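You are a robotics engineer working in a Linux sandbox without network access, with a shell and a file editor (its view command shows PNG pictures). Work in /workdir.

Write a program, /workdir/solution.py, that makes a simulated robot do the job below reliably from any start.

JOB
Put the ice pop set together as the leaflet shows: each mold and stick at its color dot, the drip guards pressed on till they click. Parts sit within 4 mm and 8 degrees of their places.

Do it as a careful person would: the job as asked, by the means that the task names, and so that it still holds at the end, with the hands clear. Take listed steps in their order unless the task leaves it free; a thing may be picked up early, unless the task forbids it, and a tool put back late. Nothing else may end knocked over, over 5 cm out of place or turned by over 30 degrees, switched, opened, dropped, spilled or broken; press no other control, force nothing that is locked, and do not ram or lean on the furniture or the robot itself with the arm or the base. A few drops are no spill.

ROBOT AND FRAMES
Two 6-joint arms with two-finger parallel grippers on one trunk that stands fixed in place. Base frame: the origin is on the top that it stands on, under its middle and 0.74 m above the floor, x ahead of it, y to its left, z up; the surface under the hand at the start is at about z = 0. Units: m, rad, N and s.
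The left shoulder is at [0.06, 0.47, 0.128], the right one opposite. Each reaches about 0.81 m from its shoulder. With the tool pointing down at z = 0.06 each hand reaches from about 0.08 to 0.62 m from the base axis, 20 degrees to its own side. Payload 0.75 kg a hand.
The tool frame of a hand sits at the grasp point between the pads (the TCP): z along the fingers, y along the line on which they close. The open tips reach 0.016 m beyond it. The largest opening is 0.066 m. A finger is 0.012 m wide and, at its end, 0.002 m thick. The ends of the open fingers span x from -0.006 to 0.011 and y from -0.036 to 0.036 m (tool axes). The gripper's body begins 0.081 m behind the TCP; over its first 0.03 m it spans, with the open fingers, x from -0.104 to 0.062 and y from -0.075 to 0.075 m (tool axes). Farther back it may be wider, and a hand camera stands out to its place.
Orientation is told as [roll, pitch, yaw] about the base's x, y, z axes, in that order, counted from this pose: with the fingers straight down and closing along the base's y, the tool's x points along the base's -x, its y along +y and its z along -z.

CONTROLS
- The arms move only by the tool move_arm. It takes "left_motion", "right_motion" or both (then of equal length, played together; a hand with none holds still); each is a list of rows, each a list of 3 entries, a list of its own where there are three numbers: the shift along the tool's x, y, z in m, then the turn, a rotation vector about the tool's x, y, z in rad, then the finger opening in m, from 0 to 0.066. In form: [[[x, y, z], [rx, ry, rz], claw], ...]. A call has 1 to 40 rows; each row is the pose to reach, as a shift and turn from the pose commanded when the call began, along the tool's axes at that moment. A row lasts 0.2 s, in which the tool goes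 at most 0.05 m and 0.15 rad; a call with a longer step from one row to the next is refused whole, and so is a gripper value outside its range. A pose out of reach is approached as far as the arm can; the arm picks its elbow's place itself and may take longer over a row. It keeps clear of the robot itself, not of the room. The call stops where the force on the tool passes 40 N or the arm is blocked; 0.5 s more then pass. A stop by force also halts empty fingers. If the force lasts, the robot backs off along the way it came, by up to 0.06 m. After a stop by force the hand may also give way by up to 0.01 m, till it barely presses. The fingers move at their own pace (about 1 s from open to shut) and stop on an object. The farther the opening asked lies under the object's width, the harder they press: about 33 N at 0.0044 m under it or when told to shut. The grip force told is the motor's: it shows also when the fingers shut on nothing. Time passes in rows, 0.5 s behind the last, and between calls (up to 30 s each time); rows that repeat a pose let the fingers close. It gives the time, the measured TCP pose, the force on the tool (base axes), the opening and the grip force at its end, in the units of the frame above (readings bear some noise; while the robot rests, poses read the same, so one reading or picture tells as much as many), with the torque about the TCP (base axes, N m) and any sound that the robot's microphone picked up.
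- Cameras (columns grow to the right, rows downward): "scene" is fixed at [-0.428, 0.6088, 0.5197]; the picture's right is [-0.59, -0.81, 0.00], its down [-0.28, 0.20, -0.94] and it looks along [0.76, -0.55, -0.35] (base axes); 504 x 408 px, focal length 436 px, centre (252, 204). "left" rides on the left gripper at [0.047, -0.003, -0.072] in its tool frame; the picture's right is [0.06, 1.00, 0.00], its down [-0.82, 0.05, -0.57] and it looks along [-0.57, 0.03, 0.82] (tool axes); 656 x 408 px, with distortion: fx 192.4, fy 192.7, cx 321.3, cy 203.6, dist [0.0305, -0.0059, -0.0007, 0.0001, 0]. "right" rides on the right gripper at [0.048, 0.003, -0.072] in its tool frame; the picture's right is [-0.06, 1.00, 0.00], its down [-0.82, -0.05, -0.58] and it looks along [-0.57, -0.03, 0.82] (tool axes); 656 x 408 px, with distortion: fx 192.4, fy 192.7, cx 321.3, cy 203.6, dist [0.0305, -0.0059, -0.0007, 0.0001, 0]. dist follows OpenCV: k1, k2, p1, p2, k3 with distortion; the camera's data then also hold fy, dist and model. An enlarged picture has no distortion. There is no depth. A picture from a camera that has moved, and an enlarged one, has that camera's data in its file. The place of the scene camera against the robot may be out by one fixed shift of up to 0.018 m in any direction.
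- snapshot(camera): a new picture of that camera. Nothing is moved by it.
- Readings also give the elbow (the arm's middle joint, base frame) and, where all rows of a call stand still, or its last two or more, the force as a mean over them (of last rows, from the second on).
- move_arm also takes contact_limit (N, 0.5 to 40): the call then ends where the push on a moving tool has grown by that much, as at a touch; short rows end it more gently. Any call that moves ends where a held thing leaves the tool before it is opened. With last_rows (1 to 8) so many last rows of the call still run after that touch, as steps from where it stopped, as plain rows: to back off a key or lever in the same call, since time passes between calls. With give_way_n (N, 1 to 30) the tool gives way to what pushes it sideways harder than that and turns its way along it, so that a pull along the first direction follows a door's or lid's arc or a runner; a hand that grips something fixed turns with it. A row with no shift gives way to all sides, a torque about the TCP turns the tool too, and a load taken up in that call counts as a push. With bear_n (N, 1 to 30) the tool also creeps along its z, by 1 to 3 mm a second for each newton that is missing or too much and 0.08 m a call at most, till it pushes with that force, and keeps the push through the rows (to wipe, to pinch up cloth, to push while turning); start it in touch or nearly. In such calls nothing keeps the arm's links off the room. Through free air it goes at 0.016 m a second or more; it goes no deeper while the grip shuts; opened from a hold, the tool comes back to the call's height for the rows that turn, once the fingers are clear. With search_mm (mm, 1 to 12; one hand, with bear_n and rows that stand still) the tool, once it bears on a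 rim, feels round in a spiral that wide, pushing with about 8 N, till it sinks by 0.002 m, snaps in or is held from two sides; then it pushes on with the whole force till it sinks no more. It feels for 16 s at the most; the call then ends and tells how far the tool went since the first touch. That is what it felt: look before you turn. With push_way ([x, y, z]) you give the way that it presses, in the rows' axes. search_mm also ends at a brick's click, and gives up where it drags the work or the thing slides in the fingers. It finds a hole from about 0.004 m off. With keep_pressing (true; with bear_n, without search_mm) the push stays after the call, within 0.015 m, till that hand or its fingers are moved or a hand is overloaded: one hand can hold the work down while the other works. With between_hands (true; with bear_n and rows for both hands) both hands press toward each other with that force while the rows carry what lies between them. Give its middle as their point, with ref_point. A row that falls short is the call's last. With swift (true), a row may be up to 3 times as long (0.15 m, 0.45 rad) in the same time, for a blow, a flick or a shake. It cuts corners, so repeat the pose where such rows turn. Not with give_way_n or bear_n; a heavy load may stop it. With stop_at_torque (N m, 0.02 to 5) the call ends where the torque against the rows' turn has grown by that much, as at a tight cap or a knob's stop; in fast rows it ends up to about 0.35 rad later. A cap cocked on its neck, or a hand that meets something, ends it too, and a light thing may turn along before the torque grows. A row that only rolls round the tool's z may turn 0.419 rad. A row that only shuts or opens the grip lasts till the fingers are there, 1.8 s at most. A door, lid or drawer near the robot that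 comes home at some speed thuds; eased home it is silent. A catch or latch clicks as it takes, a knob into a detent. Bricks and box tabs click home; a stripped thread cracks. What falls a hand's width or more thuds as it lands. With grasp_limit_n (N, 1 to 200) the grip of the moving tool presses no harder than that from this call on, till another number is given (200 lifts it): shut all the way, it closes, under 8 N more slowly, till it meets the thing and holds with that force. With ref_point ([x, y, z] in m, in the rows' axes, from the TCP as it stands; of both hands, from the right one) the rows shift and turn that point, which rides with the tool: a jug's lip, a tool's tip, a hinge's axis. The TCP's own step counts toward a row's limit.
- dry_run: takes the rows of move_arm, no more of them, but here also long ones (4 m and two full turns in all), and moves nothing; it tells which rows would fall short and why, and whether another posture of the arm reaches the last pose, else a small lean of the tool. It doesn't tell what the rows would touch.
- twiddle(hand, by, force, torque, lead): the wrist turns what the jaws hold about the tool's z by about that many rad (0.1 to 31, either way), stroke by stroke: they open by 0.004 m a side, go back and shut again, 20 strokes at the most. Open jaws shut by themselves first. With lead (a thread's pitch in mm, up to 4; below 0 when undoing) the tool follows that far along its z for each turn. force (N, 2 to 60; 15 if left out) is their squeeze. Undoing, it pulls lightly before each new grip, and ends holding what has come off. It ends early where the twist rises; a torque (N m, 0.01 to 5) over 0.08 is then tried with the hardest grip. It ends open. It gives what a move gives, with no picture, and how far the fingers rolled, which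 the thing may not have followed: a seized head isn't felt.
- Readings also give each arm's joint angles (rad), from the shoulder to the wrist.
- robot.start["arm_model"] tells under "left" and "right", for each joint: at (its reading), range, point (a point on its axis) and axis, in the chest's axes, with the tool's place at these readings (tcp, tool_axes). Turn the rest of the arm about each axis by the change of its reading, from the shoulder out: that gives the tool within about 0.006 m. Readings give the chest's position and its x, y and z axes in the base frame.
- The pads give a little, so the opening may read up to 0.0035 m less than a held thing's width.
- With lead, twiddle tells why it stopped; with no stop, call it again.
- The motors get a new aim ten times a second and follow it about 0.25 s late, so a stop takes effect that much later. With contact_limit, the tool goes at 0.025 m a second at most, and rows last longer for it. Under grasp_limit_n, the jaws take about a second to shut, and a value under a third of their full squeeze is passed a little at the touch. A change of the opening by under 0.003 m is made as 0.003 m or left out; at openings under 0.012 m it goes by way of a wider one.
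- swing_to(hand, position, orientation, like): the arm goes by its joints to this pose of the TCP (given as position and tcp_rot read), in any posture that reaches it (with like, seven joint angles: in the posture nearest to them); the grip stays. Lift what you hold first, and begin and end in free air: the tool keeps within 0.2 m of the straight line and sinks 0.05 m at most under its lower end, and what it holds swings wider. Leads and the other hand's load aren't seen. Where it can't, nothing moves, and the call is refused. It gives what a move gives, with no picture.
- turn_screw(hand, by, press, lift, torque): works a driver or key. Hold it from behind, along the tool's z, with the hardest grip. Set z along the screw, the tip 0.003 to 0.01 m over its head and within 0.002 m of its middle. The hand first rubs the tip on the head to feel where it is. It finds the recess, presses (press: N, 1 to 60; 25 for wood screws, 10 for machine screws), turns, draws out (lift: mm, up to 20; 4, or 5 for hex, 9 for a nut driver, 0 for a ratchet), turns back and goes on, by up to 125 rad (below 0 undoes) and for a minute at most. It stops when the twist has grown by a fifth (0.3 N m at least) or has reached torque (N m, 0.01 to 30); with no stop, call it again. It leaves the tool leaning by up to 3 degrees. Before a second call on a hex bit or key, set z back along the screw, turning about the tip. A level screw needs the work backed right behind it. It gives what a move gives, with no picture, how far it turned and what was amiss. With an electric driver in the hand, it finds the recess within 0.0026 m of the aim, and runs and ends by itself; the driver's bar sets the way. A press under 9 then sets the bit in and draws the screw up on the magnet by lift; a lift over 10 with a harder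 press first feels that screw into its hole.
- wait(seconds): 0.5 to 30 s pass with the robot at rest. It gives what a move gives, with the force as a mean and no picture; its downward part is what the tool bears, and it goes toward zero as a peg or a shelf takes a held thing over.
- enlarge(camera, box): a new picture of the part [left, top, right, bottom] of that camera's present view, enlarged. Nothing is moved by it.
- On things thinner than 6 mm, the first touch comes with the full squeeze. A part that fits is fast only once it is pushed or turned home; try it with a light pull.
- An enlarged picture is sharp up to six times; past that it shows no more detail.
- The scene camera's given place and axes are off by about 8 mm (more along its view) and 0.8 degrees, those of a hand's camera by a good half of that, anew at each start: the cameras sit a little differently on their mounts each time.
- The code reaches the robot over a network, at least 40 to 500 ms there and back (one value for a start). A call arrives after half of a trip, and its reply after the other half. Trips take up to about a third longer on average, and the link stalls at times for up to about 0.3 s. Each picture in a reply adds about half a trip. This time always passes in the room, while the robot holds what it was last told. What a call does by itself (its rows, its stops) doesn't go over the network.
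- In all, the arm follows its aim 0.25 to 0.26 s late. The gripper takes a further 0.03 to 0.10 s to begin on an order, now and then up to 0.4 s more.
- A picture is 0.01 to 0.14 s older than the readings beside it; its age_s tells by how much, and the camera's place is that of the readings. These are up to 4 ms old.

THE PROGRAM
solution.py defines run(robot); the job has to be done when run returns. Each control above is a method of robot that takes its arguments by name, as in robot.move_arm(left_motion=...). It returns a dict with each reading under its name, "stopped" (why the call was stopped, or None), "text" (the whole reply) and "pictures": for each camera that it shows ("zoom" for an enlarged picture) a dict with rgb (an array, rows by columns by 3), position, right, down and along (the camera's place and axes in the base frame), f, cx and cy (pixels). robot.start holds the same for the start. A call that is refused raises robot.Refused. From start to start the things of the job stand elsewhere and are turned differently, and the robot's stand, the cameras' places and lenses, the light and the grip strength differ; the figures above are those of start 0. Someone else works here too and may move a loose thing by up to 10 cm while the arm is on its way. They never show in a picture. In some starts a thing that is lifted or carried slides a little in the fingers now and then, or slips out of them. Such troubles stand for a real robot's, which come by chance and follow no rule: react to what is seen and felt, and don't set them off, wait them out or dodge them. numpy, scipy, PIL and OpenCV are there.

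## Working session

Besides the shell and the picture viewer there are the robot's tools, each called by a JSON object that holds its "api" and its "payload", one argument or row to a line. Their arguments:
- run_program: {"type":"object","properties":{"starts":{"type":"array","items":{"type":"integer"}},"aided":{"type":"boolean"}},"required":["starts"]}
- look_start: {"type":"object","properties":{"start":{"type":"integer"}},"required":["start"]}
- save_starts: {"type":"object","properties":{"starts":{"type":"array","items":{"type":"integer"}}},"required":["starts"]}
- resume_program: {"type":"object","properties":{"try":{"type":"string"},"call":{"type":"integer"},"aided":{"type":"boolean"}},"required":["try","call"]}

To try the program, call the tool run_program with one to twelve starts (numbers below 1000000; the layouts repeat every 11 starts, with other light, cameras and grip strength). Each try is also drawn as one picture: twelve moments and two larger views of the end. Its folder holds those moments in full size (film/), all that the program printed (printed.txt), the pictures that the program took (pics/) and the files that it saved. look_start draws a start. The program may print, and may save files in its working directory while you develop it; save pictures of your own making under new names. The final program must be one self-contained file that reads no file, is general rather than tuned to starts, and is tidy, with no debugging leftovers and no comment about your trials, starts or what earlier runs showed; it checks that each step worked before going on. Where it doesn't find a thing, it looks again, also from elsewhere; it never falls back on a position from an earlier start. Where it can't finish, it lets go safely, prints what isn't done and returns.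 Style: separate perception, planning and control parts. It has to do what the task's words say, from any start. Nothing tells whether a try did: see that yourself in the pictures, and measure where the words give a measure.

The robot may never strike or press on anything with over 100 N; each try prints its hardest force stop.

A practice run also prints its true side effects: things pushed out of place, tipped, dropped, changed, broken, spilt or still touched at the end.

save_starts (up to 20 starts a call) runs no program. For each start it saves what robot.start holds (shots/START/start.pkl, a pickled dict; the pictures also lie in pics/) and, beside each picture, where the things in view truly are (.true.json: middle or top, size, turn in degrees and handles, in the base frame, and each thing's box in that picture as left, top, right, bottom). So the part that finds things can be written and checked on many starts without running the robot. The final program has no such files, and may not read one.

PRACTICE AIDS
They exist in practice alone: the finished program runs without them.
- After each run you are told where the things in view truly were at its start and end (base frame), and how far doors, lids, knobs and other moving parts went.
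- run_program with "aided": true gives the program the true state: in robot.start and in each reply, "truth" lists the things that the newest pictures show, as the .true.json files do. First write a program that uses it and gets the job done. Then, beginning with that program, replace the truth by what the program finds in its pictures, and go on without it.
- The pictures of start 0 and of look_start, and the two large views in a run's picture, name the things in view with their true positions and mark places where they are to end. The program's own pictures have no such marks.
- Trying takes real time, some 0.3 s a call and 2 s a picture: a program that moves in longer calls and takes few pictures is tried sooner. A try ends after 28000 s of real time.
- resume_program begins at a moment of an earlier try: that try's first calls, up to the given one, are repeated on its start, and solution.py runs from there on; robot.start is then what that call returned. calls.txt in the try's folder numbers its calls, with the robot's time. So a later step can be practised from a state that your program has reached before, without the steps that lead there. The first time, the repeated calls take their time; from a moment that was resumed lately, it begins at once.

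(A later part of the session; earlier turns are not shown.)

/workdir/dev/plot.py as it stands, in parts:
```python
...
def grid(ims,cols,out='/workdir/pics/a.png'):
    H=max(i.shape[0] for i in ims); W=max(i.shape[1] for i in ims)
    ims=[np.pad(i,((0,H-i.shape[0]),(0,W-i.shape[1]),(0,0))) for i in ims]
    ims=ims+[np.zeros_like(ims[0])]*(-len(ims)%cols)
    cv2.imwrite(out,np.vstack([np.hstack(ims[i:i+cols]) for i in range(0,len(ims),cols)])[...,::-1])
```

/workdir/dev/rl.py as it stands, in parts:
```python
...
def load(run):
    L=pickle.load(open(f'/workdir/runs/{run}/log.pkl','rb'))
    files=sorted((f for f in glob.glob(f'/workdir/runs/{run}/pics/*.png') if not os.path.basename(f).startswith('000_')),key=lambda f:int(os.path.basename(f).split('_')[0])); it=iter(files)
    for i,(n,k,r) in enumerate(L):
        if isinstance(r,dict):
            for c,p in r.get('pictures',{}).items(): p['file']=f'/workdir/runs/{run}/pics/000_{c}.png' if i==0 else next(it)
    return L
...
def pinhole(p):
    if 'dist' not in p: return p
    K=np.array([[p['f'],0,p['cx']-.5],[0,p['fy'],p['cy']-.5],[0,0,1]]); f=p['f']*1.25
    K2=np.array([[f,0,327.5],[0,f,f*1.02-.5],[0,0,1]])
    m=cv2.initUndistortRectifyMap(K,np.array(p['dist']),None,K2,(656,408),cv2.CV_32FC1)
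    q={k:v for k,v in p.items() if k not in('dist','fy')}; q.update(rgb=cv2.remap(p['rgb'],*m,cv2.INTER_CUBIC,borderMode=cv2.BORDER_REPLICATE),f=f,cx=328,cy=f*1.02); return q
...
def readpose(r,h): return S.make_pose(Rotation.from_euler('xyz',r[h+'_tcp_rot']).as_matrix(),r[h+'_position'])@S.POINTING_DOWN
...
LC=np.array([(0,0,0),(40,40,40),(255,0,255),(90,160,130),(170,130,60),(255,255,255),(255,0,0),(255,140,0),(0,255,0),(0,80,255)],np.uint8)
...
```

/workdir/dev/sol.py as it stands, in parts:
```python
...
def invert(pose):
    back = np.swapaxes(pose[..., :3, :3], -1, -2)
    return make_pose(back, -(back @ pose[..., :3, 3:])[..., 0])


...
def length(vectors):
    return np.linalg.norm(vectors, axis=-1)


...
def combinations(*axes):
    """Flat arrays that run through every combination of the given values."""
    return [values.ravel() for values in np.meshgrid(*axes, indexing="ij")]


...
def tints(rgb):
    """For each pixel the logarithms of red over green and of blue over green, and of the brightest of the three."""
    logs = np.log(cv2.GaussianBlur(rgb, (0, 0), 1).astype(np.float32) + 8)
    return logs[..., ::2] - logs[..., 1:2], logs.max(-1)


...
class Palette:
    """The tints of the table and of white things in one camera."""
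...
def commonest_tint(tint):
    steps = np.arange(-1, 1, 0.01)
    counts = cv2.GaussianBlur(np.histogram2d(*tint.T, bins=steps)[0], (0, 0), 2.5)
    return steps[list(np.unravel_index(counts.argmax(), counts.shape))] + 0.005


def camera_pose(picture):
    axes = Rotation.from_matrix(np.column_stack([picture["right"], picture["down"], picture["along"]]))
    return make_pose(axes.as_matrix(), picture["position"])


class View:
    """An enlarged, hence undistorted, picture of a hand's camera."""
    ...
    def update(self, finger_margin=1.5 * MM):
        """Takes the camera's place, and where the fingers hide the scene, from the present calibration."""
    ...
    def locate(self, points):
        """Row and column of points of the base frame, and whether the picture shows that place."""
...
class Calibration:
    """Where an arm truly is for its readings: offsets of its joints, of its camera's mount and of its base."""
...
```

```bash
cd /workdir; cat src/f_planning.py src/h_control.py; cat build.py; cat dev/x_close.py; cat dev/fake.py; cat dev/record.py
```

```text
# ---------------------------------------------------------------------------------------------------------------------
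# Planning
# ---------------------------------------------------------------------------------------------------------------------

AMPLE = 0.03


class Surroundings:
    """What one arm has to keep clear of."""

    def __init__(self, calibration, blocks, ground=None):
        self.calibration, self.ground = calibration, ground
        self.blocks = FIXED_BLOCKS + list(blocks)

    def sphere_gaps(self, points, radii):
        """For each row of spheres the least gap to anything, up to what counts as ample."""
        radii = np.broadcast_to(radii, points.shape[:-1]).ravel()
        flat = points.reshape(-1, 3)
        gaps = np.minimum(flat[:, Z] - radii - (self.ground.height(flat) if self.ground else 0), AMPLE)
        lowest = np.argsort(flat[:, Z])
        x, y, z = flat[lowest].T.copy()
        for block in self.blocks:
            centre, extent = block.pose[:3, 3], np.abs(block.pose[:3, :3]) @ block.half + radii.max() + AMPLE
            below = slice(np.searchsorted(z, centre[Z] + extent[Z]))
            near = lowest[below][(np.abs(x[below] - centre[X]) < extent[X]) & (np.abs(y[below] - centre[Y]) < extent[Y])]
            gaps[near] = np.minimum(gaps[near], block.distance(flat[near]) - radii[near])
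        return gaps.reshape(points.shape[:-1]).min(-1)

    def clearance(self, joints, opening, load=None):
        """The least gap of arm, hand and load (spheres in the tool's frame) in each posture; -1 if out of reach."""
        joints = np.asarray(joints)
        gaps = np.full(joints.shape[:-1], -1.0)
        reached = joint_room(joints) > 0
        if not reached.any():
            return gaps
        _, upper, fore, _, _, _, tool = self.calibration.links(joints[reached])
        spheres = hand_spheres(opening) if load is None else np.vstack([hand_spheres(opening), load])
        arm = np.concatenate([place_points(upper, np.linspace((0, 0, 0.2), (0, 0, 0.3), 3)),
                              place_points(fore, np.linspace((0, 0, 0), (FOREARM, 0, 0), 8))], 1)
        body = place_points(invert(fore) @ tool, BODY_POINTS[BODY_POINTS[:, Z] > -0.14])
        body[..., X] -= np.clip(body[..., X], 0, FOREARM)
        least = np.minimum(self.sphere_gaps(place_points(tool, spheres[:, :3]), spheres[:, 3]), self.sphere_gaps(arm, 0.045))
        gaps[reached] = np.where(length(body).min(-1) > 0.035, least, -1.0)
        return gaps

    def straight(self, start, goal):
        """Joint angles along the straight way of the tool between two postures."""
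        first, last = self.calibration.tool(start), self.calibration.tool(goal)
        distance, angle = apart(first, last)
        shares = np.linspace(0, 1, 2 + int(max(distance / 0.008, angle / 0.05)))
        return self.calibration.joints(blend(first, last, shares))

    def route(self, start, goal, opening, load=None):
        """An arch of joint angles from one posture to another that keeps clear of everything, or None."""
        ends = np.array([start, goal])
        motion = jacobian(self.calibration.side, ends) * np.array([1, 1, 1, 0.15, 0.15, 0.15])[:, None]
        spread = np.swapaxes(motion, 1, 2) @ np.linalg.inv(motion @ np.swapaxes(motion, 1, 2) + 0.002 * np.eye(6))
        share = np.linspace(0, 1, 12 + int(np.abs(ends[1] - ends[0]).max() / 0.06))[:, None]
        at_ends = self.clearance(np.clip(ends, JOINT_LOW + 1e-6, JOINT_HIGH - 1e-6), opening, load) - 2 * MM
        wanted = np.minimum(np.minimum(at_ends[0] + 0.05 * share[:, 0], at_ends[1] + 0.05 * (1 - share[:, 0])), 0.02)
        random, tight = np.random.default_rng(0), []
        for attempt in range(120):
            rise = np.zeros((2, 6))
            rise[:, Z] = 0.05 * attempt if attempt < 6 else random.uniform(0, 0.35, 2)
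            if attempt >= 6:
                rise[:, :2] = random.normal(0, 0.08, (2, 2))
            inner = np.clip(ends + (spread @ rise[..., None])[..., 0], JOINT_LOW + 0.01, JOINT_HIGH - 0.01)
            path = ((1 - share) ** 3 * ends[0] + 3 * share * (1 - share) ** 2 * inner[0]
                    + 3 * share ** 2 * (1 - share) * inner[1] + share ** 3 * ends[1])
            gaps = self.clearance(np.clip(path, JOINT_LOW + 1e-6, JOINT_HIGH - 1e-6), opening, load)
            if (gaps >= wanted).all():
                return path
            if gaps.min() > min(0, *at_ends):
                tight.append((np.maximum(wanted - gaps, 0).max(), path))
        return min(tight, key=lambda option: option[0])[1] if tight else None


def arm_blocks(calibration, joints):
    """An arm at rest as obstacles for the other one."""
    shoulder, upper, fore, _, wrist, _, tool = calibration.links(joints)
    bend = (upper @ shift(0, 0, UPPER_ARM[Z] + 0.03))[:3, 3]
    return [Block.rod(shoulder[:3, 3], bend, 0.06), Block.rod(fore[:3, 3], wrist[:3, 3], 0.06),
            Block(tool @ shift(-0.028, 0, -0.115), (0.11, 0.1, 0.14))]


def viewing_poses(target, distances, leans):
    """Tool poses all round that have a point in the part of the hand camera's picture that the fingers leave free."""
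    distance, lean, heading, roll = combinations(distances, leans, np.arange(8) * 45 * DEG, np.arange(12) * 30 * DEG)
    distinct = (lean > 0) | (heading == 0)
    return (shift(*target) @ turn(Z, heading) @ turn(Y, lean) @ turn(Z, roll - heading) @ POINTING_DOWN
            @ shift(-0.03, 0, -distance))[distinct]
# ---------------------------------------------------------------------------------------------------------------------
# Control
# ---------------------------------------------------------------------------------------------------------------------


class Play:
    """Learns how far each joint's aim has to lead the joint, against its sag and against its friction.

    A joint's lead is: a local bias + a constant + sag * load + heading * (friction + growth * |load|).
    """

    def __init__(self, side):
        self.side = side
        self.terms = np.zeros((6, 5))
        self.terms[:, 1:] = 1e-3 * np.array([(0, 0, 2.7, 0), (-3, -3.4, 9, 1.4), (-6, 0, 5, 0),
                                             (0, -10, 1.5, 0), (0, 0, 2, 0), (0, 0, 3, 0)])
        spread = np.array([[1, 2, 0, 1, 0], [3, 5, 1, 4, 0.6], [2, 5, 1, 3, 0.6],
                           [1, 2, 2, 1, 0], [2, 3, 2, 2, 0], [1, 2, 0, 2, 0]]) * 1e-3
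        self.doubt = spread[:, :, None] ** 2 * np.eye(5)
        self.noise = np.array([0.7, 1.5, 1.5, 1, 1.5, 1]) * 1e-3

    def factors(self, joints, heading):
        load = gravity_load(self.side, joints)
        return np.stack(np.broadcast_arrays(1.0, 1.0, load, heading, heading * np.abs(load)), -1)

    def lead(self, joints, heading):
        return (self.factors(joints, heading) * self.terms).sum(-1)

    def learn(self, joints, heading, miss, travel):
        """Takes in by how much the joints missed their goal at the end of a move."""
        fading = np.exp(-travel / 0.5)
        self.terms[:, 0] *= fading
        self.doubt[:, 0, :] *= fading
        self.doubt[:, :, 0] *= fading
        self.doubt[:, 0, 0] += self.noise ** 2 * (2 * (1 - fading ** 2) + 0.3)
        factors = self.factors(joints, heading)
        for joint in np.flatnonzero(heading):
            link = self.doubt[joint] @ factors[joint]
            expected = factors[joint] @ link + self.noise[joint] ** 2
            gain = link / max(expected, miss[joint] ** 2 / 6)
            self.terms[joint] += gain * miss[joint]
            self.doubt[joint] -= np.outer(gain, link)


class Link:
    """The calls to the robot and its newest readings."""

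    def __init__(self, robot):
        self.robot, self.readings = robot, robot.start

    def call(self, name, **arguments):
        reply = getattr(self.robot, name)(**arguments)
        if "left_position" in reply:
            self.readings = reply
        return reply


class Arm:
    """Moves one arm by its joint angles as they read."""

    def __init__(self, link, side):
        self.link, self.side, self.play = link, side, Play(side)
        self.opening, self.sounds = WIDEST, []
        mount = invert(self.read_pose()) @ camera_pose(link.readings["pictures"][side])
        self.calibration = Calibration(side, mount)
        self.aim = None

    def read(self, name):
        return np.array(self.link.readings[f"{self.side}_{name}"])

    def read_pose(self):
        return make_pose(Rotation.from_euler("xyz", self.read("tcp_rot")).as_matrix(), self.read("position")) @ POINTING_DOWN

    def joints(self):
        """The joint readings, refined by the position, which is told more finely."""
        joints = self.read("joint angles")[[0, 1, 3, 4, 5, 6]] * JOINT_SIGNS[self.side]
        motion = jacobian(self.side, joints)[:3]
        miss = self.read("position") - tool_pose(self.side, joints)[:3, 3]
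        return joints + motion.T @ np.linalg.solve(motion @ motion.T + 0.005 * np.eye(3), miss)

    def tool(self):
        return self.calibration.tool(self.joints())

    def anchor(self):
        """Sets the commanded pose, from which all rows count, to a known one that holds the arm where it is."""
        joints = self.joints()
        self.aim = tool_pose(self.side, joints + self.play.lead(joints, 0))
        angles = Rotation.from_matrix((self.aim @ POINTING_DOWN)[:3, :3]).as_euler("xyz")
        try:
            self.link.call("swing_to", hand=self.side, position=self.aim[:3, 3].tolist(), orientation=angles.tolist(),
                           like=self.read("joint angles").tolist())
        except self.link.robot.Refused:
            pass

    def send(self, aims):
        """Plays a row for each of these joint aims; tells whether they all ran."""
        if self.aim is None:
            self.anchor()
        poses = [self.aim]
        for pose in tool_pose(self.side, aims):
            distance, angle = apart(poses[-1], pose)
            count = 1 + int(max(distance / 0.047, angle / 0.14))
            poses.extend(blend(poses[-1], pose, np.arange(1, count + 1) / count))
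        for first in range(1, len(poses), 40):
            twists = to_twist(invert(self.aim) @ np.array(poses[first:first + 40]))
            rows = [[twist[:3].tolist(), twist[3:].tolist(), self.opening] for twist in twists]
            reply = self.link.call("move_arm", **{f"{self.side}_motion": rows})
            self.aim = self.aim @ from_twist(twists[-1])
            self.sounds.append(str(reply.get("heard", "")))
            if reply["stopped"]:
                self.aim = self.read_pose()
                return False
            if "short by" in reply["text"]:
                self.anchor()
                return False
        return True

    def follow(self, path, step=0.03, learn=True):
        """Follows joint angles, about a step a row, and comes to rest at the last; tells whether it got through."""
        start = self.joints()
        path = np.vstack([start, path])
        tools = tool_pose(self.side, path)
        distance, angle = apart(tools[:-1], tools[1:])
        progress = np.concatenate([[0], np.cumsum(np.maximum(distance / step, angle / min(0.12, 6 * step)) + 1e-9)])
        pace = np.cumsum([0.6] + [1] * int(progress[-1]) + [0.5, 0.15])
        goals = np.stack([np.interp(pace / pace[-1] * progress[-1], progress, angles) for angles in path.T], -1)
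        here, headings = start, [np.zeros(6)]
        for goal in goals:
            moves = np.abs(goal - here) > 4e-4
            headings.append(np.where(moves, np.sign(goal - here), headings[-1]))
            here = np.where(moves, goal, here)
        goals = np.vstack([goals] + 3 * [goals[-1]])
        headings = np.array(headings[1:] + 2 * [headings[-1]] + [np.zeros(6)])
        done = self.send(goals + self.play.lead(goals, headings))
        if done and learn:
            self.play.learn(goals[-1], headings[-2], goals[-1] - self.joints(), length(goals[-1] - start))
        return done

    def settle(self, goal, point=(0, 0, 0), tolerance=0.5 * MM):
        """Corrects the posture till a point that rides with the tool is where it would be at the goal."""
        for _ in range(4):
            places = place_points(tool_pose(self.side, np.array([goal, self.joints()])), np.array([point]))[:, 0]
            if length(places[0] - places[1]) < tolerance:
                return True
            if not self.follow([goal]):
                break
        return False

    def look(self, box):
        reply = self.link.call("enlarge", camera=self.side, box=list(box))
        return View(reply["pictures"]["zoom"], self.calibration, float(self.read("opening")))

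    def grip(self, opening):
        self.opening = float(np.clip(opening, 0, WIDEST))
        self.link.call("move_arm", **{f"{self.side}_motion": [[[0, 0, 0], [0, 0, 0], self.opening]]})
import glob,sys
parts=[open(f).read().rstrip('\n') for f in sorted(glob.glob('/workdir/src/*.py'))]
text='\n\n\n'.join(parts)+'\n'
open('/workdir/dev/sol.py','w').write(text)
if len(sys.argv)>1 and sys.argv[1]=='final': open('/workdir/solution.py','w').write(text)
elif len(sys.argv)>1:
    extra=''.join(open(f).read()+'\n' for f in sys.argv[1:] if f!='dev')
    open('/workdir/solution.py','w').write(text+'\n\n'+extra+'\n\n'+open('/workdir/dev/record.py').read())
print(len(text.splitlines()),'lines')
NEAR=[130,0,526,246]
def truth_blocks(truth):
    B=[]
    for t in truth:
        c=np.array(t['centre']); s=np.array(t['size']); top=t['foot_top_z'][1]
        if t['tilt']<5: B.append(Block(shift(*c)@turn(Z,t['yaw']*DEG),s/2))
        else: r=length(s)/2; B.append(Block(shift(*c[:2],top/2),(r,r,top/2),r))
    return B
def run(robot):
    link=Link(robot); arms={s:Arm(link,s) for s in SIDES}
    truth=robot.start['truth']; T={t['name']:t for t in truth}
    def around(a):
        o=arms['left' if a.side=='right' else 'right']
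        return Surroundings(a.calibration,arm_blocks(o.calibration,o.joints())+truth_blocks(truth))
    def go(a,q):
        p=around(a).route(a.joints(),q,a.opening)
        if p is None: print('no route',a.side); return False
        ok=a.follow(p); robot.notes.append((len(robot.log),a.side,q,a.joints()))
        return ok
    def park(a): go(a,a.calibration.joints(shift(0.2,0.33*(1 if a.side=='left' else -1),0.33)@POINTING_DOWN))
    for a in arms.values(): a.anchor()
    for a in arms.values(): park(a)
    st=T['ice pop stand']; stand=shift(*st['centre'])@turn(Z,st['yaw']*DEG); sightings=[]; cals=[a.calibration for a in arms.values()]
    for a in arms.values():
        qs=a.calibration.joints(viewing_poses(stand[:3,3],[0.17,0.23],np.array([0,20,38])*DEG))
        qs=qs[(around(a).clearance(qs,WIDEST)>0.025)&(joint_room(qs)>0.1)]
        S=a.calibration.sensitivity(qs,stand)/SIGHTING_NOISE[:,None]
        S=np.concatenate([S,np.broadcast_to(np.eye(6)[:,[0,1,5]]/SIGHTING_NOISE[:,None],(len(qs),6,3))],-1)
        info=np.diag(1/np.r_[Calibration.SPREAD,.01,.01,.05]**2); add=np.swapaxes(S,1,2)@S; chosen=[]
        for k in range(7):
            i=np.argmax(np.linalg.slogdet(info+add)[1]); chosen.append(i); info=info+add[i]; add[i]=0
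        while chosen:
            i=min(chosen,key=lambda i:np.abs(qs[i]-a.joints()).max()); chosen.remove(i)
            if go(a,qs[i]):
                v=a.look(NEAR); v.update(0.005)
                f=max((fit_edges(STAND,stand,[v],[.008,.008,.008,.04,.04,.04],frame=v.camera,reach=r) for r in (0.03,0.015,0.006)),key=lambda f:f.quality)
                f=fit_edges(STAND,f.pose,[v],[.01,.01,.01,.1,.1,.1],reach=0.002); print(a.side,'%.2f'%f.quality,end=' ')
                if f.quality>0.6: sightings.append(Sighting.of(v,f,0)); stand=calibrate(cals,sightings)
        print('misfit',np.round([s.misfit for s in sightings],1))
        if a.side=='left': targets=[((0.472,0.3,0.014),0.07),((0.352,0.158,0.07),0.09),((0.3,0.2,0.01),0.2)]
        else: targets=[((0.245,-0.319,0.02),0.06),((0.35,-0.256,0.085),0.08),((0.201,-0.481,0.013),0.06)]
        for target,d in targets:
            qs=a.calibration.joints(viewing_poses(target,[d],np.array([0,30,55,70])*DEG if d<0.2 else [0]))
            qs=qs[(around(a).clearance(qs,WIDEST)>0.015)&(joint_room(qs)>0.1)]
            dirs=unit(a.calibration.camera(qs)[:,:3,3]-target); chosen=[np.argmax(dirs[:,2])]
            for k in range(4 if d<0.2 else 0): chosen.append(np.argmin((dirs@dirs[chosen].T).max(1)))
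            while chosen:
                i=min(chosen,key=lambda i:np.abs(qs[i]-a.joints()).max()); chosen.remove(i)
                if go(a,qs[i]):
                    errs=[]
                    for k in range(3):
                        errs.append(round(1000*apart(a.calibration.tool(qs[i]),a.tool())[0],1))
                        if errs[-1]<0.4: break
                        a.follow([qs[i]]); robot.notes.append((len(robot.log),a.side,qs[i],a.joints()))
                    print(errs,end=' '); a.look(NEAR)
        park(a)
    for a in arms.values(): print((a.play.terms*1000).round(1))
    robot.notes.append({a.side:a.calibration.errors for a in arms.values()})
"""kinematic stand-in robot (no physics, blank pictures) to shake out planning code"""
import pickle, json, numpy as np, sol as S
from scipy.spatial.transform import Rotation
class Refused(Exception): pass
class Fake:
    Refused=Refused
    def __init__(s,n):
        s.start=pickle.load(open(f'/workdir/shots/{n}/start.pkl','rb')); T={}
        for c in ['scene','left','right']:
            for t in json.load(open(f'/workdir/shots/{n}/pics/000_{c}.true.json'))['things']: T[t['name'],tuple(t['centre'])]=t
        s.start['truth']=s.truth=list(T.values()); s.r=dict(s.start); s.notes=[]; s.log=[]; s.rows=0
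        s.cmd={h:S.make_pose(Rotation.from_euler('xyz',s.r[h+'_tcp_rot']).as_matrix(),s.r[h+'_position'])@S.POINTING_DOWN for h in S.SIDES}
    def reply(s):
        for h,T in s.cmd.items():
            q=S.solve_joints(h,T)*S.JOINT_SIGNS[h]; assert np.isfinite(q).all()
            s.r[h+'_joint angles']=list(np.insert(q,2,0)); s.r[h+'_position']=list(T[:3,3]); s.r[h+'_tcp_rot']=list(Rotation.from_matrix((T@S.POINTING_DOWN)[:3,:3]).as_euler('xyz'))
        return dict(s.r,text='',stopped=None)
    def move_arm(s,**k):
        for h in S.SIDES:
            if h+'_motion' in k:
                r=k[h+'_motion']; s.rows+=len(r); s.cmd[h]=s.cmd[h]@S.from_twist(r[-1][0]+r[-1][1])
        s.log.append(1); return s.reply()
    def swing_to(s,**k): return s.reply()
    def snapshot(s,**k): s.log.append(1); return {}
    def enlarge(s,**k): s.log.append(1); return {}
import pickle as _pickle, time as _time, traceback as _tb
class _Recorder:
    def __init__(s,robot):
        s._r=robot; s.start=robot.start; s.Refused=robot.Refused; s.log=[('start',{},s._strip(robot.start))]; s.t0=_time.time(); s.spent=0; s.truth=robot.start.get('truth'); s.notes=[]
    def _strip(s,r):
        r=dict(r); r['pictures']={c:{k:v for k,v in p.items() if k!='rgb'} for c,p in r.get('pictures',{}).items()}; return r
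    def __getattr__(s,name):
        def call(**k):
            t=_time.time()
            try: r=getattr(s._r,name)(**k)
            except s.Refused as e:
                s.log.append((name,k,str(e))); raise
            finally: s.spent+=_time.time()-t
            s.log.append((name,k,s._strip(r)))
            if r.get('truth'): s.truth=r['truth']
            return r
        return call
_run=run
def run(robot):
    global REC
    REC=rec=_Recorder(robot)
    try: _run(rec)
    finally:
        _pickle.dump(rec.log,open('log.pkl','wb'))
        if rec.notes: _pickle.dump(rec.notes,open('notes.pkl','wb'))
        print('calls',len(rec.log),'real %.0f s'%(_time.time()-rec.t0),'in calls %.0f s'%rec.spent)
```

```bash
cd /workdir; cat dev/rl.py dev/plot.py dev/t21.py; ls dev runs; cat shots/1/pics/000_scene.true.json | head -c 2500
```

```text
import pickle, numpy as np, cv2, os, glob, sol as S
np.set_printoptions(precision=3,suppress=True,linewidth=170)
def load(run):
    L=pickle.load(open(f'/workdir/runs/{run}/log.pkl','rb'))
    files=sorted((f for f in glob.glob(f'/workdir/runs/{run}/pics/*.png') if not os.path.basename(f).startswith('000_')),key=lambda f:int(os.path.basename(f).split('_')[0])); it=iter(files)
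    for i,(n,k,r) in enumerate(L):
        if isinstance(r,dict):
            for c,p in r.get('pictures',{}).items(): p['file']=f'/workdir/runs/{run}/pics/000_{c}.png' if i==0 else next(it)
    return L
def picture(run,L,i,cam=None):
    ps=L[i][2]['pictures']; cam=cam or list(ps)[0]; p=dict(ps[cam])
    p['rgb']=np.ascontiguousarray(cv2.imread(p['file'])[...,::-1]); return p
def pinhole(p):
    if 'dist' not in p: return p
    K=np.array([[p['f'],0,p['cx']-.5],[0,p['fy'],p['cy']-.5],[0,0,1]]); f=p['f']*1.25
    K2=np.array([[f,0,327.5],[0,f,f*1.02-.5],[0,0,1]])
    m=cv2.initUndistortRectifyMap(K,np.array(p['dist']),None,K2,(656,408),cv2.CV_32FC1)
    q={k:v for k,v in p.items() if k not in('dist','fy')}; q.update(rgb=cv2.remap(p['rgb'],*m,cv2.INTER_CUBIC,borderMode=cv2.BORDER_REPLICATE),f=f,cx=328,cy=f*1.02); return q
from scipy.spatial.transform import Rotation
def readpose(r,h): return S.make_pose(Rotation.from_euler('xyz',r[h+'_tcp_rot']).as_matrix(),r[h+'_position'])@S.POINTING_DOWN
def dataset(run):
    L=load(run); st=L[0][2]; cal={h:S.Calibration(h,S.invert(readpose(st,h))@S.camera_pose(st['pictures'][h])) for h in S.SIDES}; V=[]; last=st; truth={}
    for i,(n,k,r) in enumerate(L):
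        if not isinstance(r,dict): continue
        if 'left_position' in r: last=r
        for t in r.get('truth') or []: truth[t['name'],tuple(t['centre'])]=t
        if n in('snapshot','enlarge') and k['camera']!='scene':
            h=k['camera']; v=S.View(pinhole(picture(run,L,i)),cal[h],last[h+'_opening']); v.zoom=n=='enlarge'; v.index=i; v.side=h; V.append(v)
    return cal,V,list(truth.values())
def draw(v,items,scale=1,crop=None,mask=True):
    im=v.rgb.copy()
    if mask:
        c,_=cv2.findContours(v.free,cv2.RETR_LIST,cv2.CHAIN_APPROX_NONE); cv2.drawContours(im,c,-1,(0,255,255),1)
    im=cv2.resize(im,None,fx=scale,fy=scale,interpolation=cv2.INTER_CUBIC); allu=[]
    for sh,T in items:
        tc=S.invert(v.camera)@T; i,o=sh.edges_seen(S.invert(tc)[:3,3]); u=(v.pixels(S.place_points(tc,sh.points[i]))+.5)*scale-.5; allu.append(u)
        for a in u:
            if np.abs(a).max()<1e4: cv2.circle(im,tuple(np.round(a*16).astype(int)),14,(255,0,255),-1,cv2.LINE_AA,4)
    if crop:
        u=np.vstack(allu); c=((u.min(0)+u.max(0))/2).astype(int); w,h=crop; x=int(np.clip(c[0]-w//2,0,max(0,im.shape[1]-w))); y=int(np.clip(c[1]-h//2,0,max(0,im.shape[0]-h))); im=im[y:y+h,x:x+w]
    return np.ascontiguousarray(im)
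def text(im,t): cv2.putText(im,t,(4,14),0,.45,(0,0,0),3); cv2.putText(im,t,(4,14),0,.45,(255,255,0),1); return im
def calibrated_dataset(run):
    cal,V,truth=dataset(run); e=pickle.load(open(f'/workdir/runs/{run}/notes.pkl','rb'))[-1]
    for h in cal: cal[h].adopt(e[h])
    for v in V: v.update()
    return cal,V,truth
LC=np.array([(0,0,0),(40,40,40),(255,0,255),(90,160,130),(170,130,60),(255,255,255),(255,0,0),(255,140,0),(0,255,0),(0,80,255)],np.uint8)
def survey_dataset(run):
    cal,V,truth=dataset(run); e,T=pickle.load(open(f'/workdir/dev/cal_{run}.pkl','rb'))
    for h in cal: cal[h].adopt(e[h])
    for v in V: v.update()
    st=[t for t in truth if t['name']=='ice pop stand'][0]
    return cal,V,truth,T,T@S.invert(S.shift(*st['centre'])@S.turn(2,st['yaw']*S.DEG))
import numpy as np, cv2
def panel(series,title='',size=(300,210),line=False):
    W,H=size; im=np.full((H,W,3),255,np.uint8)
    X=np.concatenate([np.ravel(s[0]) for s in series]); Y=np.concatenate([np.ravel(s[1]) for s in series])
    x0,x1,y0,y1=X.min(),X.max()+1e-9,Y.min(),Y.max()+1e-9
    f=lambda x,y:(int(45+(x-x0)/(x1-x0)*(W-55)),int(H-20-(y-y0)/(y1-y0)*(H-40)))
    for t in np.linspace(0,1,5):
        y=y0+t*(y1-y0); cv2.line(im,f(x0,y),f(x1,y),(220,220,220)); cv2.putText(im,'%.3g'%y,(0,f(x0,y)[1]+3),0,.33,(0,0,0))
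        x=x0+t*(x1-x0); cv2.putText(im,'%.3g'%x,(f(x,y0)[0]-12,H-5),0,.33,(0,0,0))
    for x,y,c in series:
        pts=[f(a,b) for a,b in zip(x,y)]
        for p in pts: cv2.circle(im,p,2,c,-1)
        if line: cv2.polylines(im,[np.array(pts)],False,c)
    cv2.putText(im,title,(50,12),0,.4,(0,0,0)); return im
def grid(ims,cols,out='/workdir/pics/a.png'):
    H=max(i.shape[0] for i in ims); W=max(i.shape[1] for i in ims)
    ims=[np.pad(i,((0,H-i.shape[0]),(0,W-i.shape[1]),(0,0))) for i in ims]
    ims=ims+[np.zeros_like(ims[0])]*(-len(ims)%cols)
    cv2.imwrite(out,np.vstack([np.hstack(ims[i:i+cols]) for i in range(0,len(ims),cols)])[...,::-1])
from rl import *
from plot import grid
import sys,time
def report(name,fits,truth,off,n):
    for k,f in enumerate(fits):
        p=(S.invert(off)@f.pose); ts=[t for t in truth if t['name'].endswith(name)]; t=min(ts,key=lambda t:S.length(p[:3,3]-t['centre'])); d=(p[:3,3]-t['centre'])*1000
        tilt=np.degrees(np.arccos(p[2,2])); ok=S.length(d)<15
        print('  ',name,'*' if k<n else ' ','OK ' if ok else '-- ','q %.2f a %.2f'%(f.quality,f.agreement),d.round(0) if ok else p[:3,3],'tilt %.0f/%d'%(tilt,t['tilt']),'dyaw %.0f'%((np.degrees(S.heading_of(p))-t['yaw']+90)%180-90) if ok else '')
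for run in sys.argv[1:]:
    cal,V,truth,T,off=survey_dataset(run); V=[v for v in V if not v.zoom]; V=[v for h in S.SIDES for v in [v for v in V if v.side==h][:7]]
    places=np.stack(S.combinations(np.arange(-.2,.6,.006),np.arange(-.6,.6,.006)),-1); known=[S.Part(S.STAND,S.WHITE,T)]; print(run,len(V))
    for sh,cols,n in ((S.MOLD,S.COLOUR_NAMES,1),(S.STICK,S.COLOUR_NAMES,1),(S.GUARD,[S.WHITE],4)):
        for c in cols:
            t=time.time(); fits=S.Finder(sh,c,V,known).search(places,n+1+(n>1)*2); print(sh.name,c,'%.1fs'%(time.time()-t)); report(sh.name,fits,truth,off,n)
            known+=[S.Part(sh,c,f.pose) for f in fits[:n]]
dev:
__pycache__
cal_015_start22.pkl
cal_015_start23.pkl
cal_015_start28.pkl
cal_start0.pkl
cal_start3.pkl
ef.py
fake.py
g.txt
lib.py
m.txt
mont.py
plot.py
record.py
rl.py
s.txt
sightings.pkl
sol.py
standviews.pkl
t1.py
t10.py
t11.py
t12.py
t13.py
t14.py
t15.py
t16.py
t17.py
t18.py
t19.py
t2.py
t20.py
t21.py
t22.py
t3.py
t4.py
t5.py
t6.py
t7.py
t8.py
t9.py
x_close.py
x_data.py
x_fine.py

runs:
002_start1
003_start0
004_start0
005_start0
006_start0
006_start3
007_start0
008_start0
009_start0
010_start0
011_start0
012_start0
013_start0
014_start0
015_start22
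015_start23
015_start28
016_start0
017_start0
018_start0
{"time_s": 0.0, "things": [{"name": "ice pop stand", "centre": [0.22, -0.049, 0.009], "size": [0.26, 0.1, 0.018], "yaw": 155.0, "tilt": 0, "foot_top_z": [0.0, 0.019], "box": [77, 215, 222, 248]}, {"name": "ice pop mold", "centre": [0.367, 0.343, 0.012], "size": [0.028, 0.05, 0.09], "yaw": -92.0, "tilt": 88, "foot_top_z": [-0.003, 0.028], "box": [195, 170, 210, 186]}, {"name": "ice pop stick", "centre": [0.356, -0.315, 0.064], "size": [0.01, 0.022, 0.112], "yaw": -91.0, "tilt": 1, "foot_top_z": [0.008, 0.12], "box": [241, 206, 257, 257]}, {"name": "ice pop mold", "centre": [0.128, 0.093, 0.012], "size": [0.028, 0.05, 0.09], "yaw": -162.0, "tilt": 88, "foot_top_z": [-0.003, 0.028], "box": [78, 203, 127, 223]}, {"name": "ice pop stick", "centre": [0.354, -0.442, 0.064], "size": [0.01, 0.022, 0.112], "yaw": -91.0, "tilt": 1, "foot_top_z": [0.008, 0.12], "box": [260, 232, 279, 291]}, {"name": "ice pop mold", "centre": [0.304, 0.122, 0.053], "size": [0.028, 0.05, 0.09], "yaw": 87.0, "tilt": 0, "foot_top_z": [0.008, 0.098], "box": [172, 164, 195, 206]}, {"name": "ice pop stick", "centre": [0.357, -0.253, 0.064], "size": [0.01, 0.022, 0.112], "yaw": -91.0, "tilt": 1, "foot_top_z": [0.008, 0.12], "box": [234, 195, 249, 244]}, {"name": "ice pop mold", "centre": [0.123, 0.218, 0.012], "size": [0.028, 0.05, 0.09], "yaw": 12.0, "tilt": 88, "foot_top_z": [-0.003, 0.028], "box": [81, 190, 124, 205]}, {"name": "ice pop stick", "centre": [0.355, -0.38, 0.064], "size": [0.01, 0.022, 0.112], "yaw": -91.0, "tilt": 1, "foot_top_z": [0.008, 0.12], "box": [250, 218, 268, 273]}, {"name": "drip guard", "centre": [0.252, -0.253, 0.017], "size": [0.036, 0.058, 0.018], "yaw": -91.0, "tilt": 0, "foot_top_z": [0.008, 0.026], "box": [158, 253, 196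, 270]}, {"name": "drip guard", "centre": [0.251, -0.315, 0.017], "size": [0.036, 0.058, 0.018], "yaw": -91.0, "tilt": 0, "foot_top_z": [0.008, 0.026], "box": [160, 267, 201, 286]}, {"name": "drip guard", "centre": [0.25, -0.377, 0.017], "size": [0.036, 0.058, 0.018], "yaw": -91.0, "tilt": 0, "foot_top_z": [0.008, 0.026], "box": [162, 283, 206, 306]}, {"name": "drip guard", "centre": [0.215, -0.46, 0.017], "size": [0.036, 0.058, 0.018], "yaw": -64.0, "tilt": 0, "foot_top_z": [0.008, 0.026], "box": [136, 309, 189, 341]}, {"name": "mold board", "centre": [0.295, 0.197, 0.012], "size": [0.17, 0.21, 0.024], "yaw": -88.0, "tilt": 0, "foot_top_z": [0.0, 0.024], "box": [130, 183, 228, 213]}, {"name": "stick board", "centre": [0.3, -0.347, 0.022], "siz
```

View /workdir/start0/pics/000_scene.png

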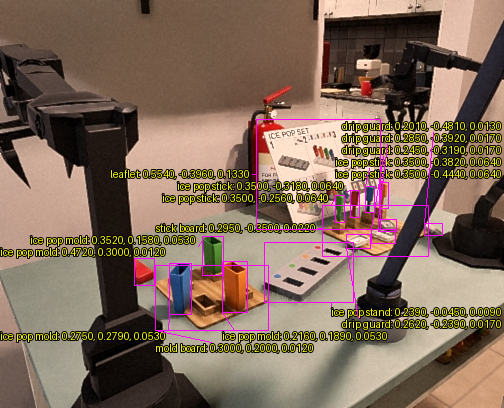

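```bash
cd /workdir; cat > dev/lay.py <<'EOF'
import json,sys
def things(n):
    T={}
    for c in ['scene','left','right']:
        for t in json.load(open(f'/workdir/shots/{n}/pics/000_{c}.true.json'))['things']: T[t['name'],tuple(t['centre'])]=t
    return sorted(T.values(),key=lambda t:t['name'])
if __name__=='__main__':
  for n in list(range(11))+[11,12,17]:
    s=f'{n}: '; last=None
    for t in things(n):
        nm=t['name'].replace('ice pop ','').replace('drip ','')
        if nm=='stick' and last=='stick' and t['tilt']<4: s+=' .'; continue
        if nm!=last: s+=' | '+nm
        last=nm; c=t['centre']; s+=' (%d,%d,%d y%d t%d)'%(c[0]*1000,c[1]*1000,c[2]*1000,t['yaw'],t['tilt'])
    print(s)
EOF
python dev/lay.py
```

```text
0:  | guard (262,-239,17 y-179 t0) (245,-319,17 y-90 t0) (285,-392,17 y-124 t0) (201,-481,13 y-109 t35) | mold (472,300,12 y-170 t88) (216,189,53 y94 t0) (352,158,53 y-90 t0) (275,279,53 y-139 t0) | stand (239,-45,9 y107 t0) | stick (350,-318,64 y-90 t1) . . . | leaflet (554,-396,133 y-89 t0) | mold board (300,200,12 y-90 t0) | stick board (295,-350,22 y-90 t0)
1:  | guard (252,-253,17 y-91 t0) (251,-315,17 y-91 t0) (250,-377,17 y-91 t0) (215,-460,17 y-64 t0) | mold (367,343,12 y-92 t88) (128,93,12 y-162 t88) (304,122,53 y87 t0) (123,218,12 y12 t88) | stand (220,-49,9 y155 t0) | stick (356,-315,64 y-91 t1) . . . | leaflet (578,-444,133 y-89 t0) | mold board (295,197,12 y-88 t0) | stick board (300,-347,22 y-91 t0)
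2:  | guard (305,-218,15 y-174 t18) (262,-313,17 y-92 t0) (217,-388,17 y167 t0) (230,-470,15 y-121 t22) | mold (402,286,53 y-115 t0) (257,151,53 y-86 t0) (361,69,12 y-91 t88) (301,271,53 y-178 t0) | stand (212,-47,9 y18 t0) | stick (367,-316,64 y-92 t1) . . . | leaflet (576,-462,133 y-87 t0) | mold board (305,197,12 y-86 t0) | stick board (311,-346,22 y-92 t0)
3:  | guard (244,-200,17 y-82 t0) (253,-261,17 y-82 t0) (262,-322,17 y-82 t0) (211,-407,12 y-166 t31) | mold (352,292,53 y-90 t0) (203,200,53 y169 t0) (401,183,53 y142 t0) (285,332,53 y71 t0) | stand (226,-1,9 y-164 t0) | stick (357,-245,64 y-82 t1) . . . | leaflet (566,-409,133 y-94 t0) | mold board (300,250,12 y-90 t0) | stick board (307,-285,22 y-82 t0)
4:  | guard (245,-257,17 y-90 t0) (245,-319,17 y-90 t0) (234,-375,17 y102 t0) (245,-443,17 y-90 t0) | mold (272,276,53 y-153 t0) (238,81,26 y106 t68) (344,153,53 y-82 t0) (192,205,53 y-90 t0) | stand (269,-61,9 y106 t0) | stick (350,-318,64 y-90 t1) . . . | leaflet (570,-455,133 y-87 t0) | mold board (279,221,12 y-76 t0) | stick board (295,-350,22 y-90 t0)
5:  | guard (255,-251,17 y-90 t0) (255,-313,17 y-90 t0) (255,-375,17 y-90 t0) (195,-466,13 y-3 t31) | mold (380,284,53 y110 t0) (197,130,53 y179 t0) (321,42,12 y-86 t88) (234,208,53 y-104 t0) | stand (215,-132,9 y178 t0) | stick (360,-311,64 y-90 t1) . . . | leaflet (548,-417,133 y-95 t0) | mold board (300,200,12 y-90 t0) | stick board (305,-344,22 y-90 t0)
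6:  | guard (206,-225,17 y-169 t0) (279,-259,17 y-49 t0) (319,-306,17 y-49 t0) (360,-353,17 y-49 t0) | mold (-118,321,12 y-56 t88) (50,48,23 y46 t88) (126,137,12 y-24 t88) (-137,127,53 y-44 t0) | stand (98,-107,9 y-119 t0) | stick (358,-190,64 y-49 t1) . . . | leaflet (549,-99,133 y-48 t0) | stick board (337,-250,22 y-49 t0)
7:  | guard (261,-240,17 y-94 t0) (223,-310,17 y-89 t0) (194,-377,14 y-35 t19) (283,-448,17 y-86 t0) | mold (268,360,12 y-58 t88) (246,204,53 y65 t0) (356,124,53 y99 t0) (207,270,53 y-45 t0) | stand (214,-45,9 y88 t0) | stick (362,-307,64 y-94 t1) . . . | leaflet (574,-399,133 y-90 t0) | mold board (300,200,12 y-90 t0) | stick board (305,-336,22 y-94 t0)
8:  | guard (288,-217,12 y95 t27) (244,-322,17 y-86 t0) (248,-383,17 y-86 t0) (222,-450,17 y74 t0) | mold (401,336,12 y71 t88) (204,142,53 y62 t0) (346,37,23 y-14 t88) (268,290,53 y-97 t0) | stand (225,-63,9 y-2 t0) | stick (348,-313,64 y-86 t1) . . . | leaflet (546,-445,133 y-92 t0) | mold board (315,203,12 y-97 t0) | stick board (296,-349,22 y-86 t0)
9:  | guard (194,-250,14 y91 t16) (250,-314,17 y-93 t0) (223,-380,17 y-86 t0) (240,-463,17 y-11 t0) | mold (477,217,23 y-84 t88) (250,117,53 y-89 t0) (358,46,12 y86 t88) (301,362,23 y-3 t88) | stand (216,-113,9 y162 t0) | stick (355,-319,64 y-93 t1) . . . | leaflet (546,-428,133 y-92 t0) | mold board (300,200,12 y-90 t0) | stick board (298,-348,22 y-93 t0)
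10:  | guard (206,-253,17 y-90 t0) (244,-329,17 y-90 t0) (244,-391,17 y-90 t0) (200,-463,17 y109 t0) | mold (314,271,53 y-85 t0) (127,190,12 y-10 t88) (325,43,23 y-138 t78) (183,345,12 y101 t88) | stand (215,-88,9 y-143 t0) | stick (349,-328,64 y-90 t1) . . . | leaflet (541,-405,133 y-83 t0) | mold board (300,200,12 y-90 t0) | stick board (294,-360,22 y-90 t0)
11:  | guard (262,-239,17 y-179 t0) (245,-319,17 y-90 t0) (285,-392,17 y-124 t0) (201,-481,13 y-109 t35) | mold (472,300,12 y-170 t88) (216,189,53 y94 t0) (352,158,53 y-90 t0) (275,279,53 y-139 t0) | stand (239,-45,9 y107 t0) | stick (350,-318,64 y-90 t1) . . . | leaflet (554,-396,133 y-89 t0) | mold board (300,200,12 y-90 t0) | stick board (295,-350,22 y-90 t0)
12:  | guard (252,-253,17 y-91 t0) (251,-315,17 y-91 t0) (250,-377,17 y-91 t0) (215,-460,17 y-64 t0) | mold (367,343,12 y-92 t88) (128,93,12 y-162 t88) (304,122,53 y87 t0) (123,218,12 y12 t88) | stand (220,-49,9 y155 t0) | stick (356,-315,64 y-91 t1) . . . | leaflet (578,-444,133 y-89 t0) | mold board (295,197,12 y-88 t0) | stick board (300,-347,22 y-91 t0)
17:  | guard (206,-225,17 y-169 t0) (279,-259,17 y-49 t0) (319,-306,17 y-49 t0) (360,-353,17 y-49 t0) | mold (-118,321,12 y-56 t88) (50,48,23 y46 t88) (126,137,12 y-24 t88) (-137,127,53 y-44 t0) | stand (98,-107,9 y-119 t0) | stick (358,-190,64 y-49 t1) . . . | leaflet (549,-99,133 y-48 t0) | stick board (337,-250,22 y-49 t0)
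```

```bash
cd /workdir; cat dev/x_fine.py; cat runs/018_start0/printed.txt | head -60; cat dev/t22.py
```

```text
def run(robot):
    link=Link(robot); a=Arm(link,'left'); a.anchor(); N=robot.notes
    def raw(tag,cmd,rows=1):
        ok=a.send(np.array([cmd]*rows)); r=link.readings
        N.append((tag,cmd.copy(),a.joints(),np.r_[r['left_wrist_force'],r['left_torque']],np.array(r['left_joint angles']),np.array(r['left_position']),r['clock'])); return ok
    q=solve_joints('left',shift(0.3,0.05,0.2)@turn(Z,0.5)@POINTING_DOWN); a.follow([solve_joints('left',shift(0.33,0.3,0.28)@POINTING_DOWN),q])
    a.grip(0.012)
    for x,y in ((0.37,0.02),(0.30,0.42)):
        a.follow([solve_joints('left',shift(x,y,0.16)@POINTING_DOWN)]); T=shift(x,y,0.035)@POINTING_DOWN
        a.follow(a.calibration.joints(blend(a.tool(),T,np.linspace(0,1,8))))
        for k in range(36):
            q=solve_joints('left',shift(z=-0.0015*k)@T); h=np.sign(np.linalg.solve(jacobian('left',q),[0,0,-1,0,0,0]).round(3))
            if not raw('press%.2f'%x,q+a.play.lead(q,h),2) or N[-1][3][2]>26: break
        a.follow(a.calibration.joints(blend(a.tool(),shift(x,y,0.16)@POINTING_DOWN,np.linspace(0,1,8))),learn=False)
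calls 53 real 55 s in calls 55 s
from rl import *
from plot import *
import sys
from scipy.spatial.transform import Rotation
def replay(run):
    L=pickle.load(open(f'/workdir/runs/{run}/log.pkl','rb')); out=[]; aim={}
    class K: pass
    for n,k,r in L:
        if n=='swing_to': aim[k['hand']]=S.make_pose(Rotation.from_euler('xyz',k['orientation']).as_matrix(),k['position'])@S.POINTING_DOWN
        if n=='move_arm':
            for h in S.SIDES:
                if h+'_motion' in k:
                    rows=k[h+'_motion']; P=aim[h]@S.from_twist(np.array([x[0]+x[1] for x in rows])); aim[h]=P[-1]
                    a=S.Arm.__new__(S.Arm); a.side=h; a.link=K(); a.link.readings=r
                    out.append(dict(h=h,cmd=S.solve_joints(h,P),q=a.joints(),F=np.r_[r[h+'_wrist_force'],r[h+'_torque']],r=r))
    return out
if __name__=='__main__':
    N=pickle.load(open('/workdir/runs/016_start0/notes.pkl','rb'))[:-1]; A=[]
    for a,b in zip(N,N[1:]):
        if a[1]==b[1] and np.allclose(a[2],b[2]): A.append((a[2]-a[3],b[3]-a[3]))
    A=np.array(A)*1000; ims=[panel([(A[:,0,j],A[:,1,j],(255,0,0))],'j%d wanted vs moved'%j) for j in range(6)]
    O=replay('016_start0')+replay('015_start22')+replay('015_start23')
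    d=np.array([o['cmd'][-1]-o['q'] for o in O]); tau=np.array([S.jacobian(o['h'],o['q']).T@o['F'] for o in O]); g=np.array([S.gravity_load(o['h'],o['q']) for o in O])
    for j in range(6):
        X=np.c_[d[:,j],g[:,j],np.ones(len(d))]; c=np.linalg.lstsq(X,tau[:,j],rcond=None)[0]; print(j,c,(tau[:,j]-X@c).std(),tau[:,j].std()); ims.append(panel([(d[:,j]*1000,tau[:,j],(0,0,255))],'j%d lead vs torque'%j))
    grid(ims,6)
```

```bash
cd /workdir; export OMP_NUM_THREADS=1 OPENBLAS_NUM_THREADS=1; python build.py; cat > dev/t23.py <<'EOF'
from rl import *
from plot import grid
G=np.stack(S.combinations(np.arange(-.05,.45,.004),np.arange(-.5,.5,.004),[0.]),-1); ims=[]
for n in range(20):
    st=pickle.load(open(f'/workdir/shots/{n}/start.pkl','rb')); s=f'{n:2d} '
    for h in S.SIDES:
        cal=S.Calibration(h,S.invert(readpose(st,h))@S.camera_pose(st['pictures'][h])); v=S.View(pinhole(st['pictures'][h]),cal,.066)
        r,c,ok=v.locate(G); t,l=S.tints(v.rgb); tt=t[r[ok],c[ok]]; m=S.commonest_tint(tt); s+=f'{h} {m.round(3)} share {(S.length(tt-m)<.04).mean():.2f} n {ok.sum()} pos {np.round(st[h+"_position"],2)} '
        if n in (6,17,2,9):
            cal.palette=S.Palette(m,m+(.085,.07)); v.update(); ims+=[cv2.resize(v.rgb,None,fx=.55,fy=.55),cv2.resize(LC[v.labels*v.free],None,fx=.55,fy=.55)]
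    print(s)
grid(ims,4)
EOF
cd dev; python t23.py
```

```text
961 lines
 0 left [-0.085 -0.065] share 0.63 n 4323 pos [0.4  0.47 0.3 ] right [-0.085 -0.065] share 0.39 n 8550 pos [ 0.27 -0.41  0.3 ] 
 1 left [-0.045 -0.065] share 0.36 n 9144 pos [ 0.29 -0.01  0.22] right [-0.085 -0.055] share 0.46 n 7454 pos [ 0.35 -0.39  0.32] 
 2 left [-0.145 -0.065] share 0.62 n 3111 pos [0.4  0.47 0.2 ] right [-0.105 -0.075] share 0.47 n 6306 pos [ 0.35 -0.45  0.31] 
 3 left [-0.155 -0.045] share 0.42 n 8636 pos [0.35 0.03 0.22] right [-0.105 -0.075] share 0.47 n 10152 pos [ 0.31 -0.28  0.32] 
 4 left [-0.085 -0.055] share 0.83 n 3097 pos [0.4  0.47 0.2 ] right [-0.095 -0.055] share 0.37 n 10817 pos [ 0.27 -0.36  0.35] 
 5 left [-0.075 -0.115] share 0.68 n 3093 pos [0.4  0.47 0.2 ] right [-0.075 -0.105] share 0.38 n 10942 pos [ 0.28 -0.31  0.33] 
 6 left [-0.085 -0.075] share 0.46 n 5342 pos [0.29 0.41 0.21] right [-0.045 -0.125] share 0.31 n 3087 pos [ 0.4  -0.47  0.2 ] 
 7 left [-0.085 -0.085] share 0.38 n 9242 pos [0.29 0.   0.22] right [-0.095 -0.055] share 0.59 n 6444 pos [ 0.37 -0.39  0.31] 
 8 left [ 0.015 -0.125] share 0.34 n 9828 pos [ 0.29 -0.    0.22] right [-0.055 -0.085] share 0.36 n 9221 pos [ 0.31 -0.39  0.35] 
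 9 left [-0.085 -0.035] share 0.71 n 3096 pos [0.4  0.47 0.2 ] right [-0.045 -0.075] share 0.42 n 10042 pos [ 0.29 -0.39  0.35] 
10 left [-0.095 -0.075] share 0.73 n 4218 pos [0.4  0.47 0.29] right [-0.135 -0.065] share 0.33 n 9263 pos [ 0.26 -0.37  0.3 ] 
11 left [-0.075 -0.095] share 0.69 n 3129 pos [0.4  0.47 0.2 ] right [-0.105 -0.105] share 0.46 n 9093 pos [ 0.31 -0.39  0.33] 
12 left [-0.115 -0.045] share 0.55 n 3091 pos [0.4  0.47 0.2 ] right [-0.095 -0.045] share 0.50 n 8895 pos [ 0.33 -0.37  0.33] 
13 left [-0.085 -0.065] share 0.55 n 3708 pos [0.4  0.47 0.25] right [-0.065 -0.105] share 0.39 n 7610 pos [ 0.29 -0.33  0.25] 
14 left [-0.075 -0.095] share 0.48 n 3673 pos [0.4  0.47 0.25] right [-0.085 -0.115] share 0.49 n 7643 pos [ 0.33 -0.31  0.26] 
15 left [-0.115 -0.075] share 0.79 n 3091 pos [0.4  0.47 0.2 ] right [-0.095 -0.085] share 0.45 n 7937 pos [ 0.32 -0.38  0.31] 
16 left [-0.125 -0.015] share 0.66 n 3674 pos [0.4  0.47 0.25] right [-0.095 -0.055] share 0.32 n 7053 pos [ 0.32 -0.37  0.26] 
17 left [-0.045 -0.035] share 0.50 n 5325 pos [0.29 0.41 0.21] right [-0.045 -0.045] share 0.35 n 3092 pos [ 0.4  -0.47  0.2 ] 
18 left [-0.085 -0.135] share 0.63 n 3086 pos [0.4  0.47 0.2 ] right [-0.025 -0.145] share 0.47 n 11034 pos [ 0.29 -0.3   0.33] 
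19 left [-0.095 -0.035] share 0.56 n 3605 pos [0.4  0.47 0.25] right [-0.105 -0.075] share 0.42 n 5794 pos [ 0.35 -0.41  0.25] 
```

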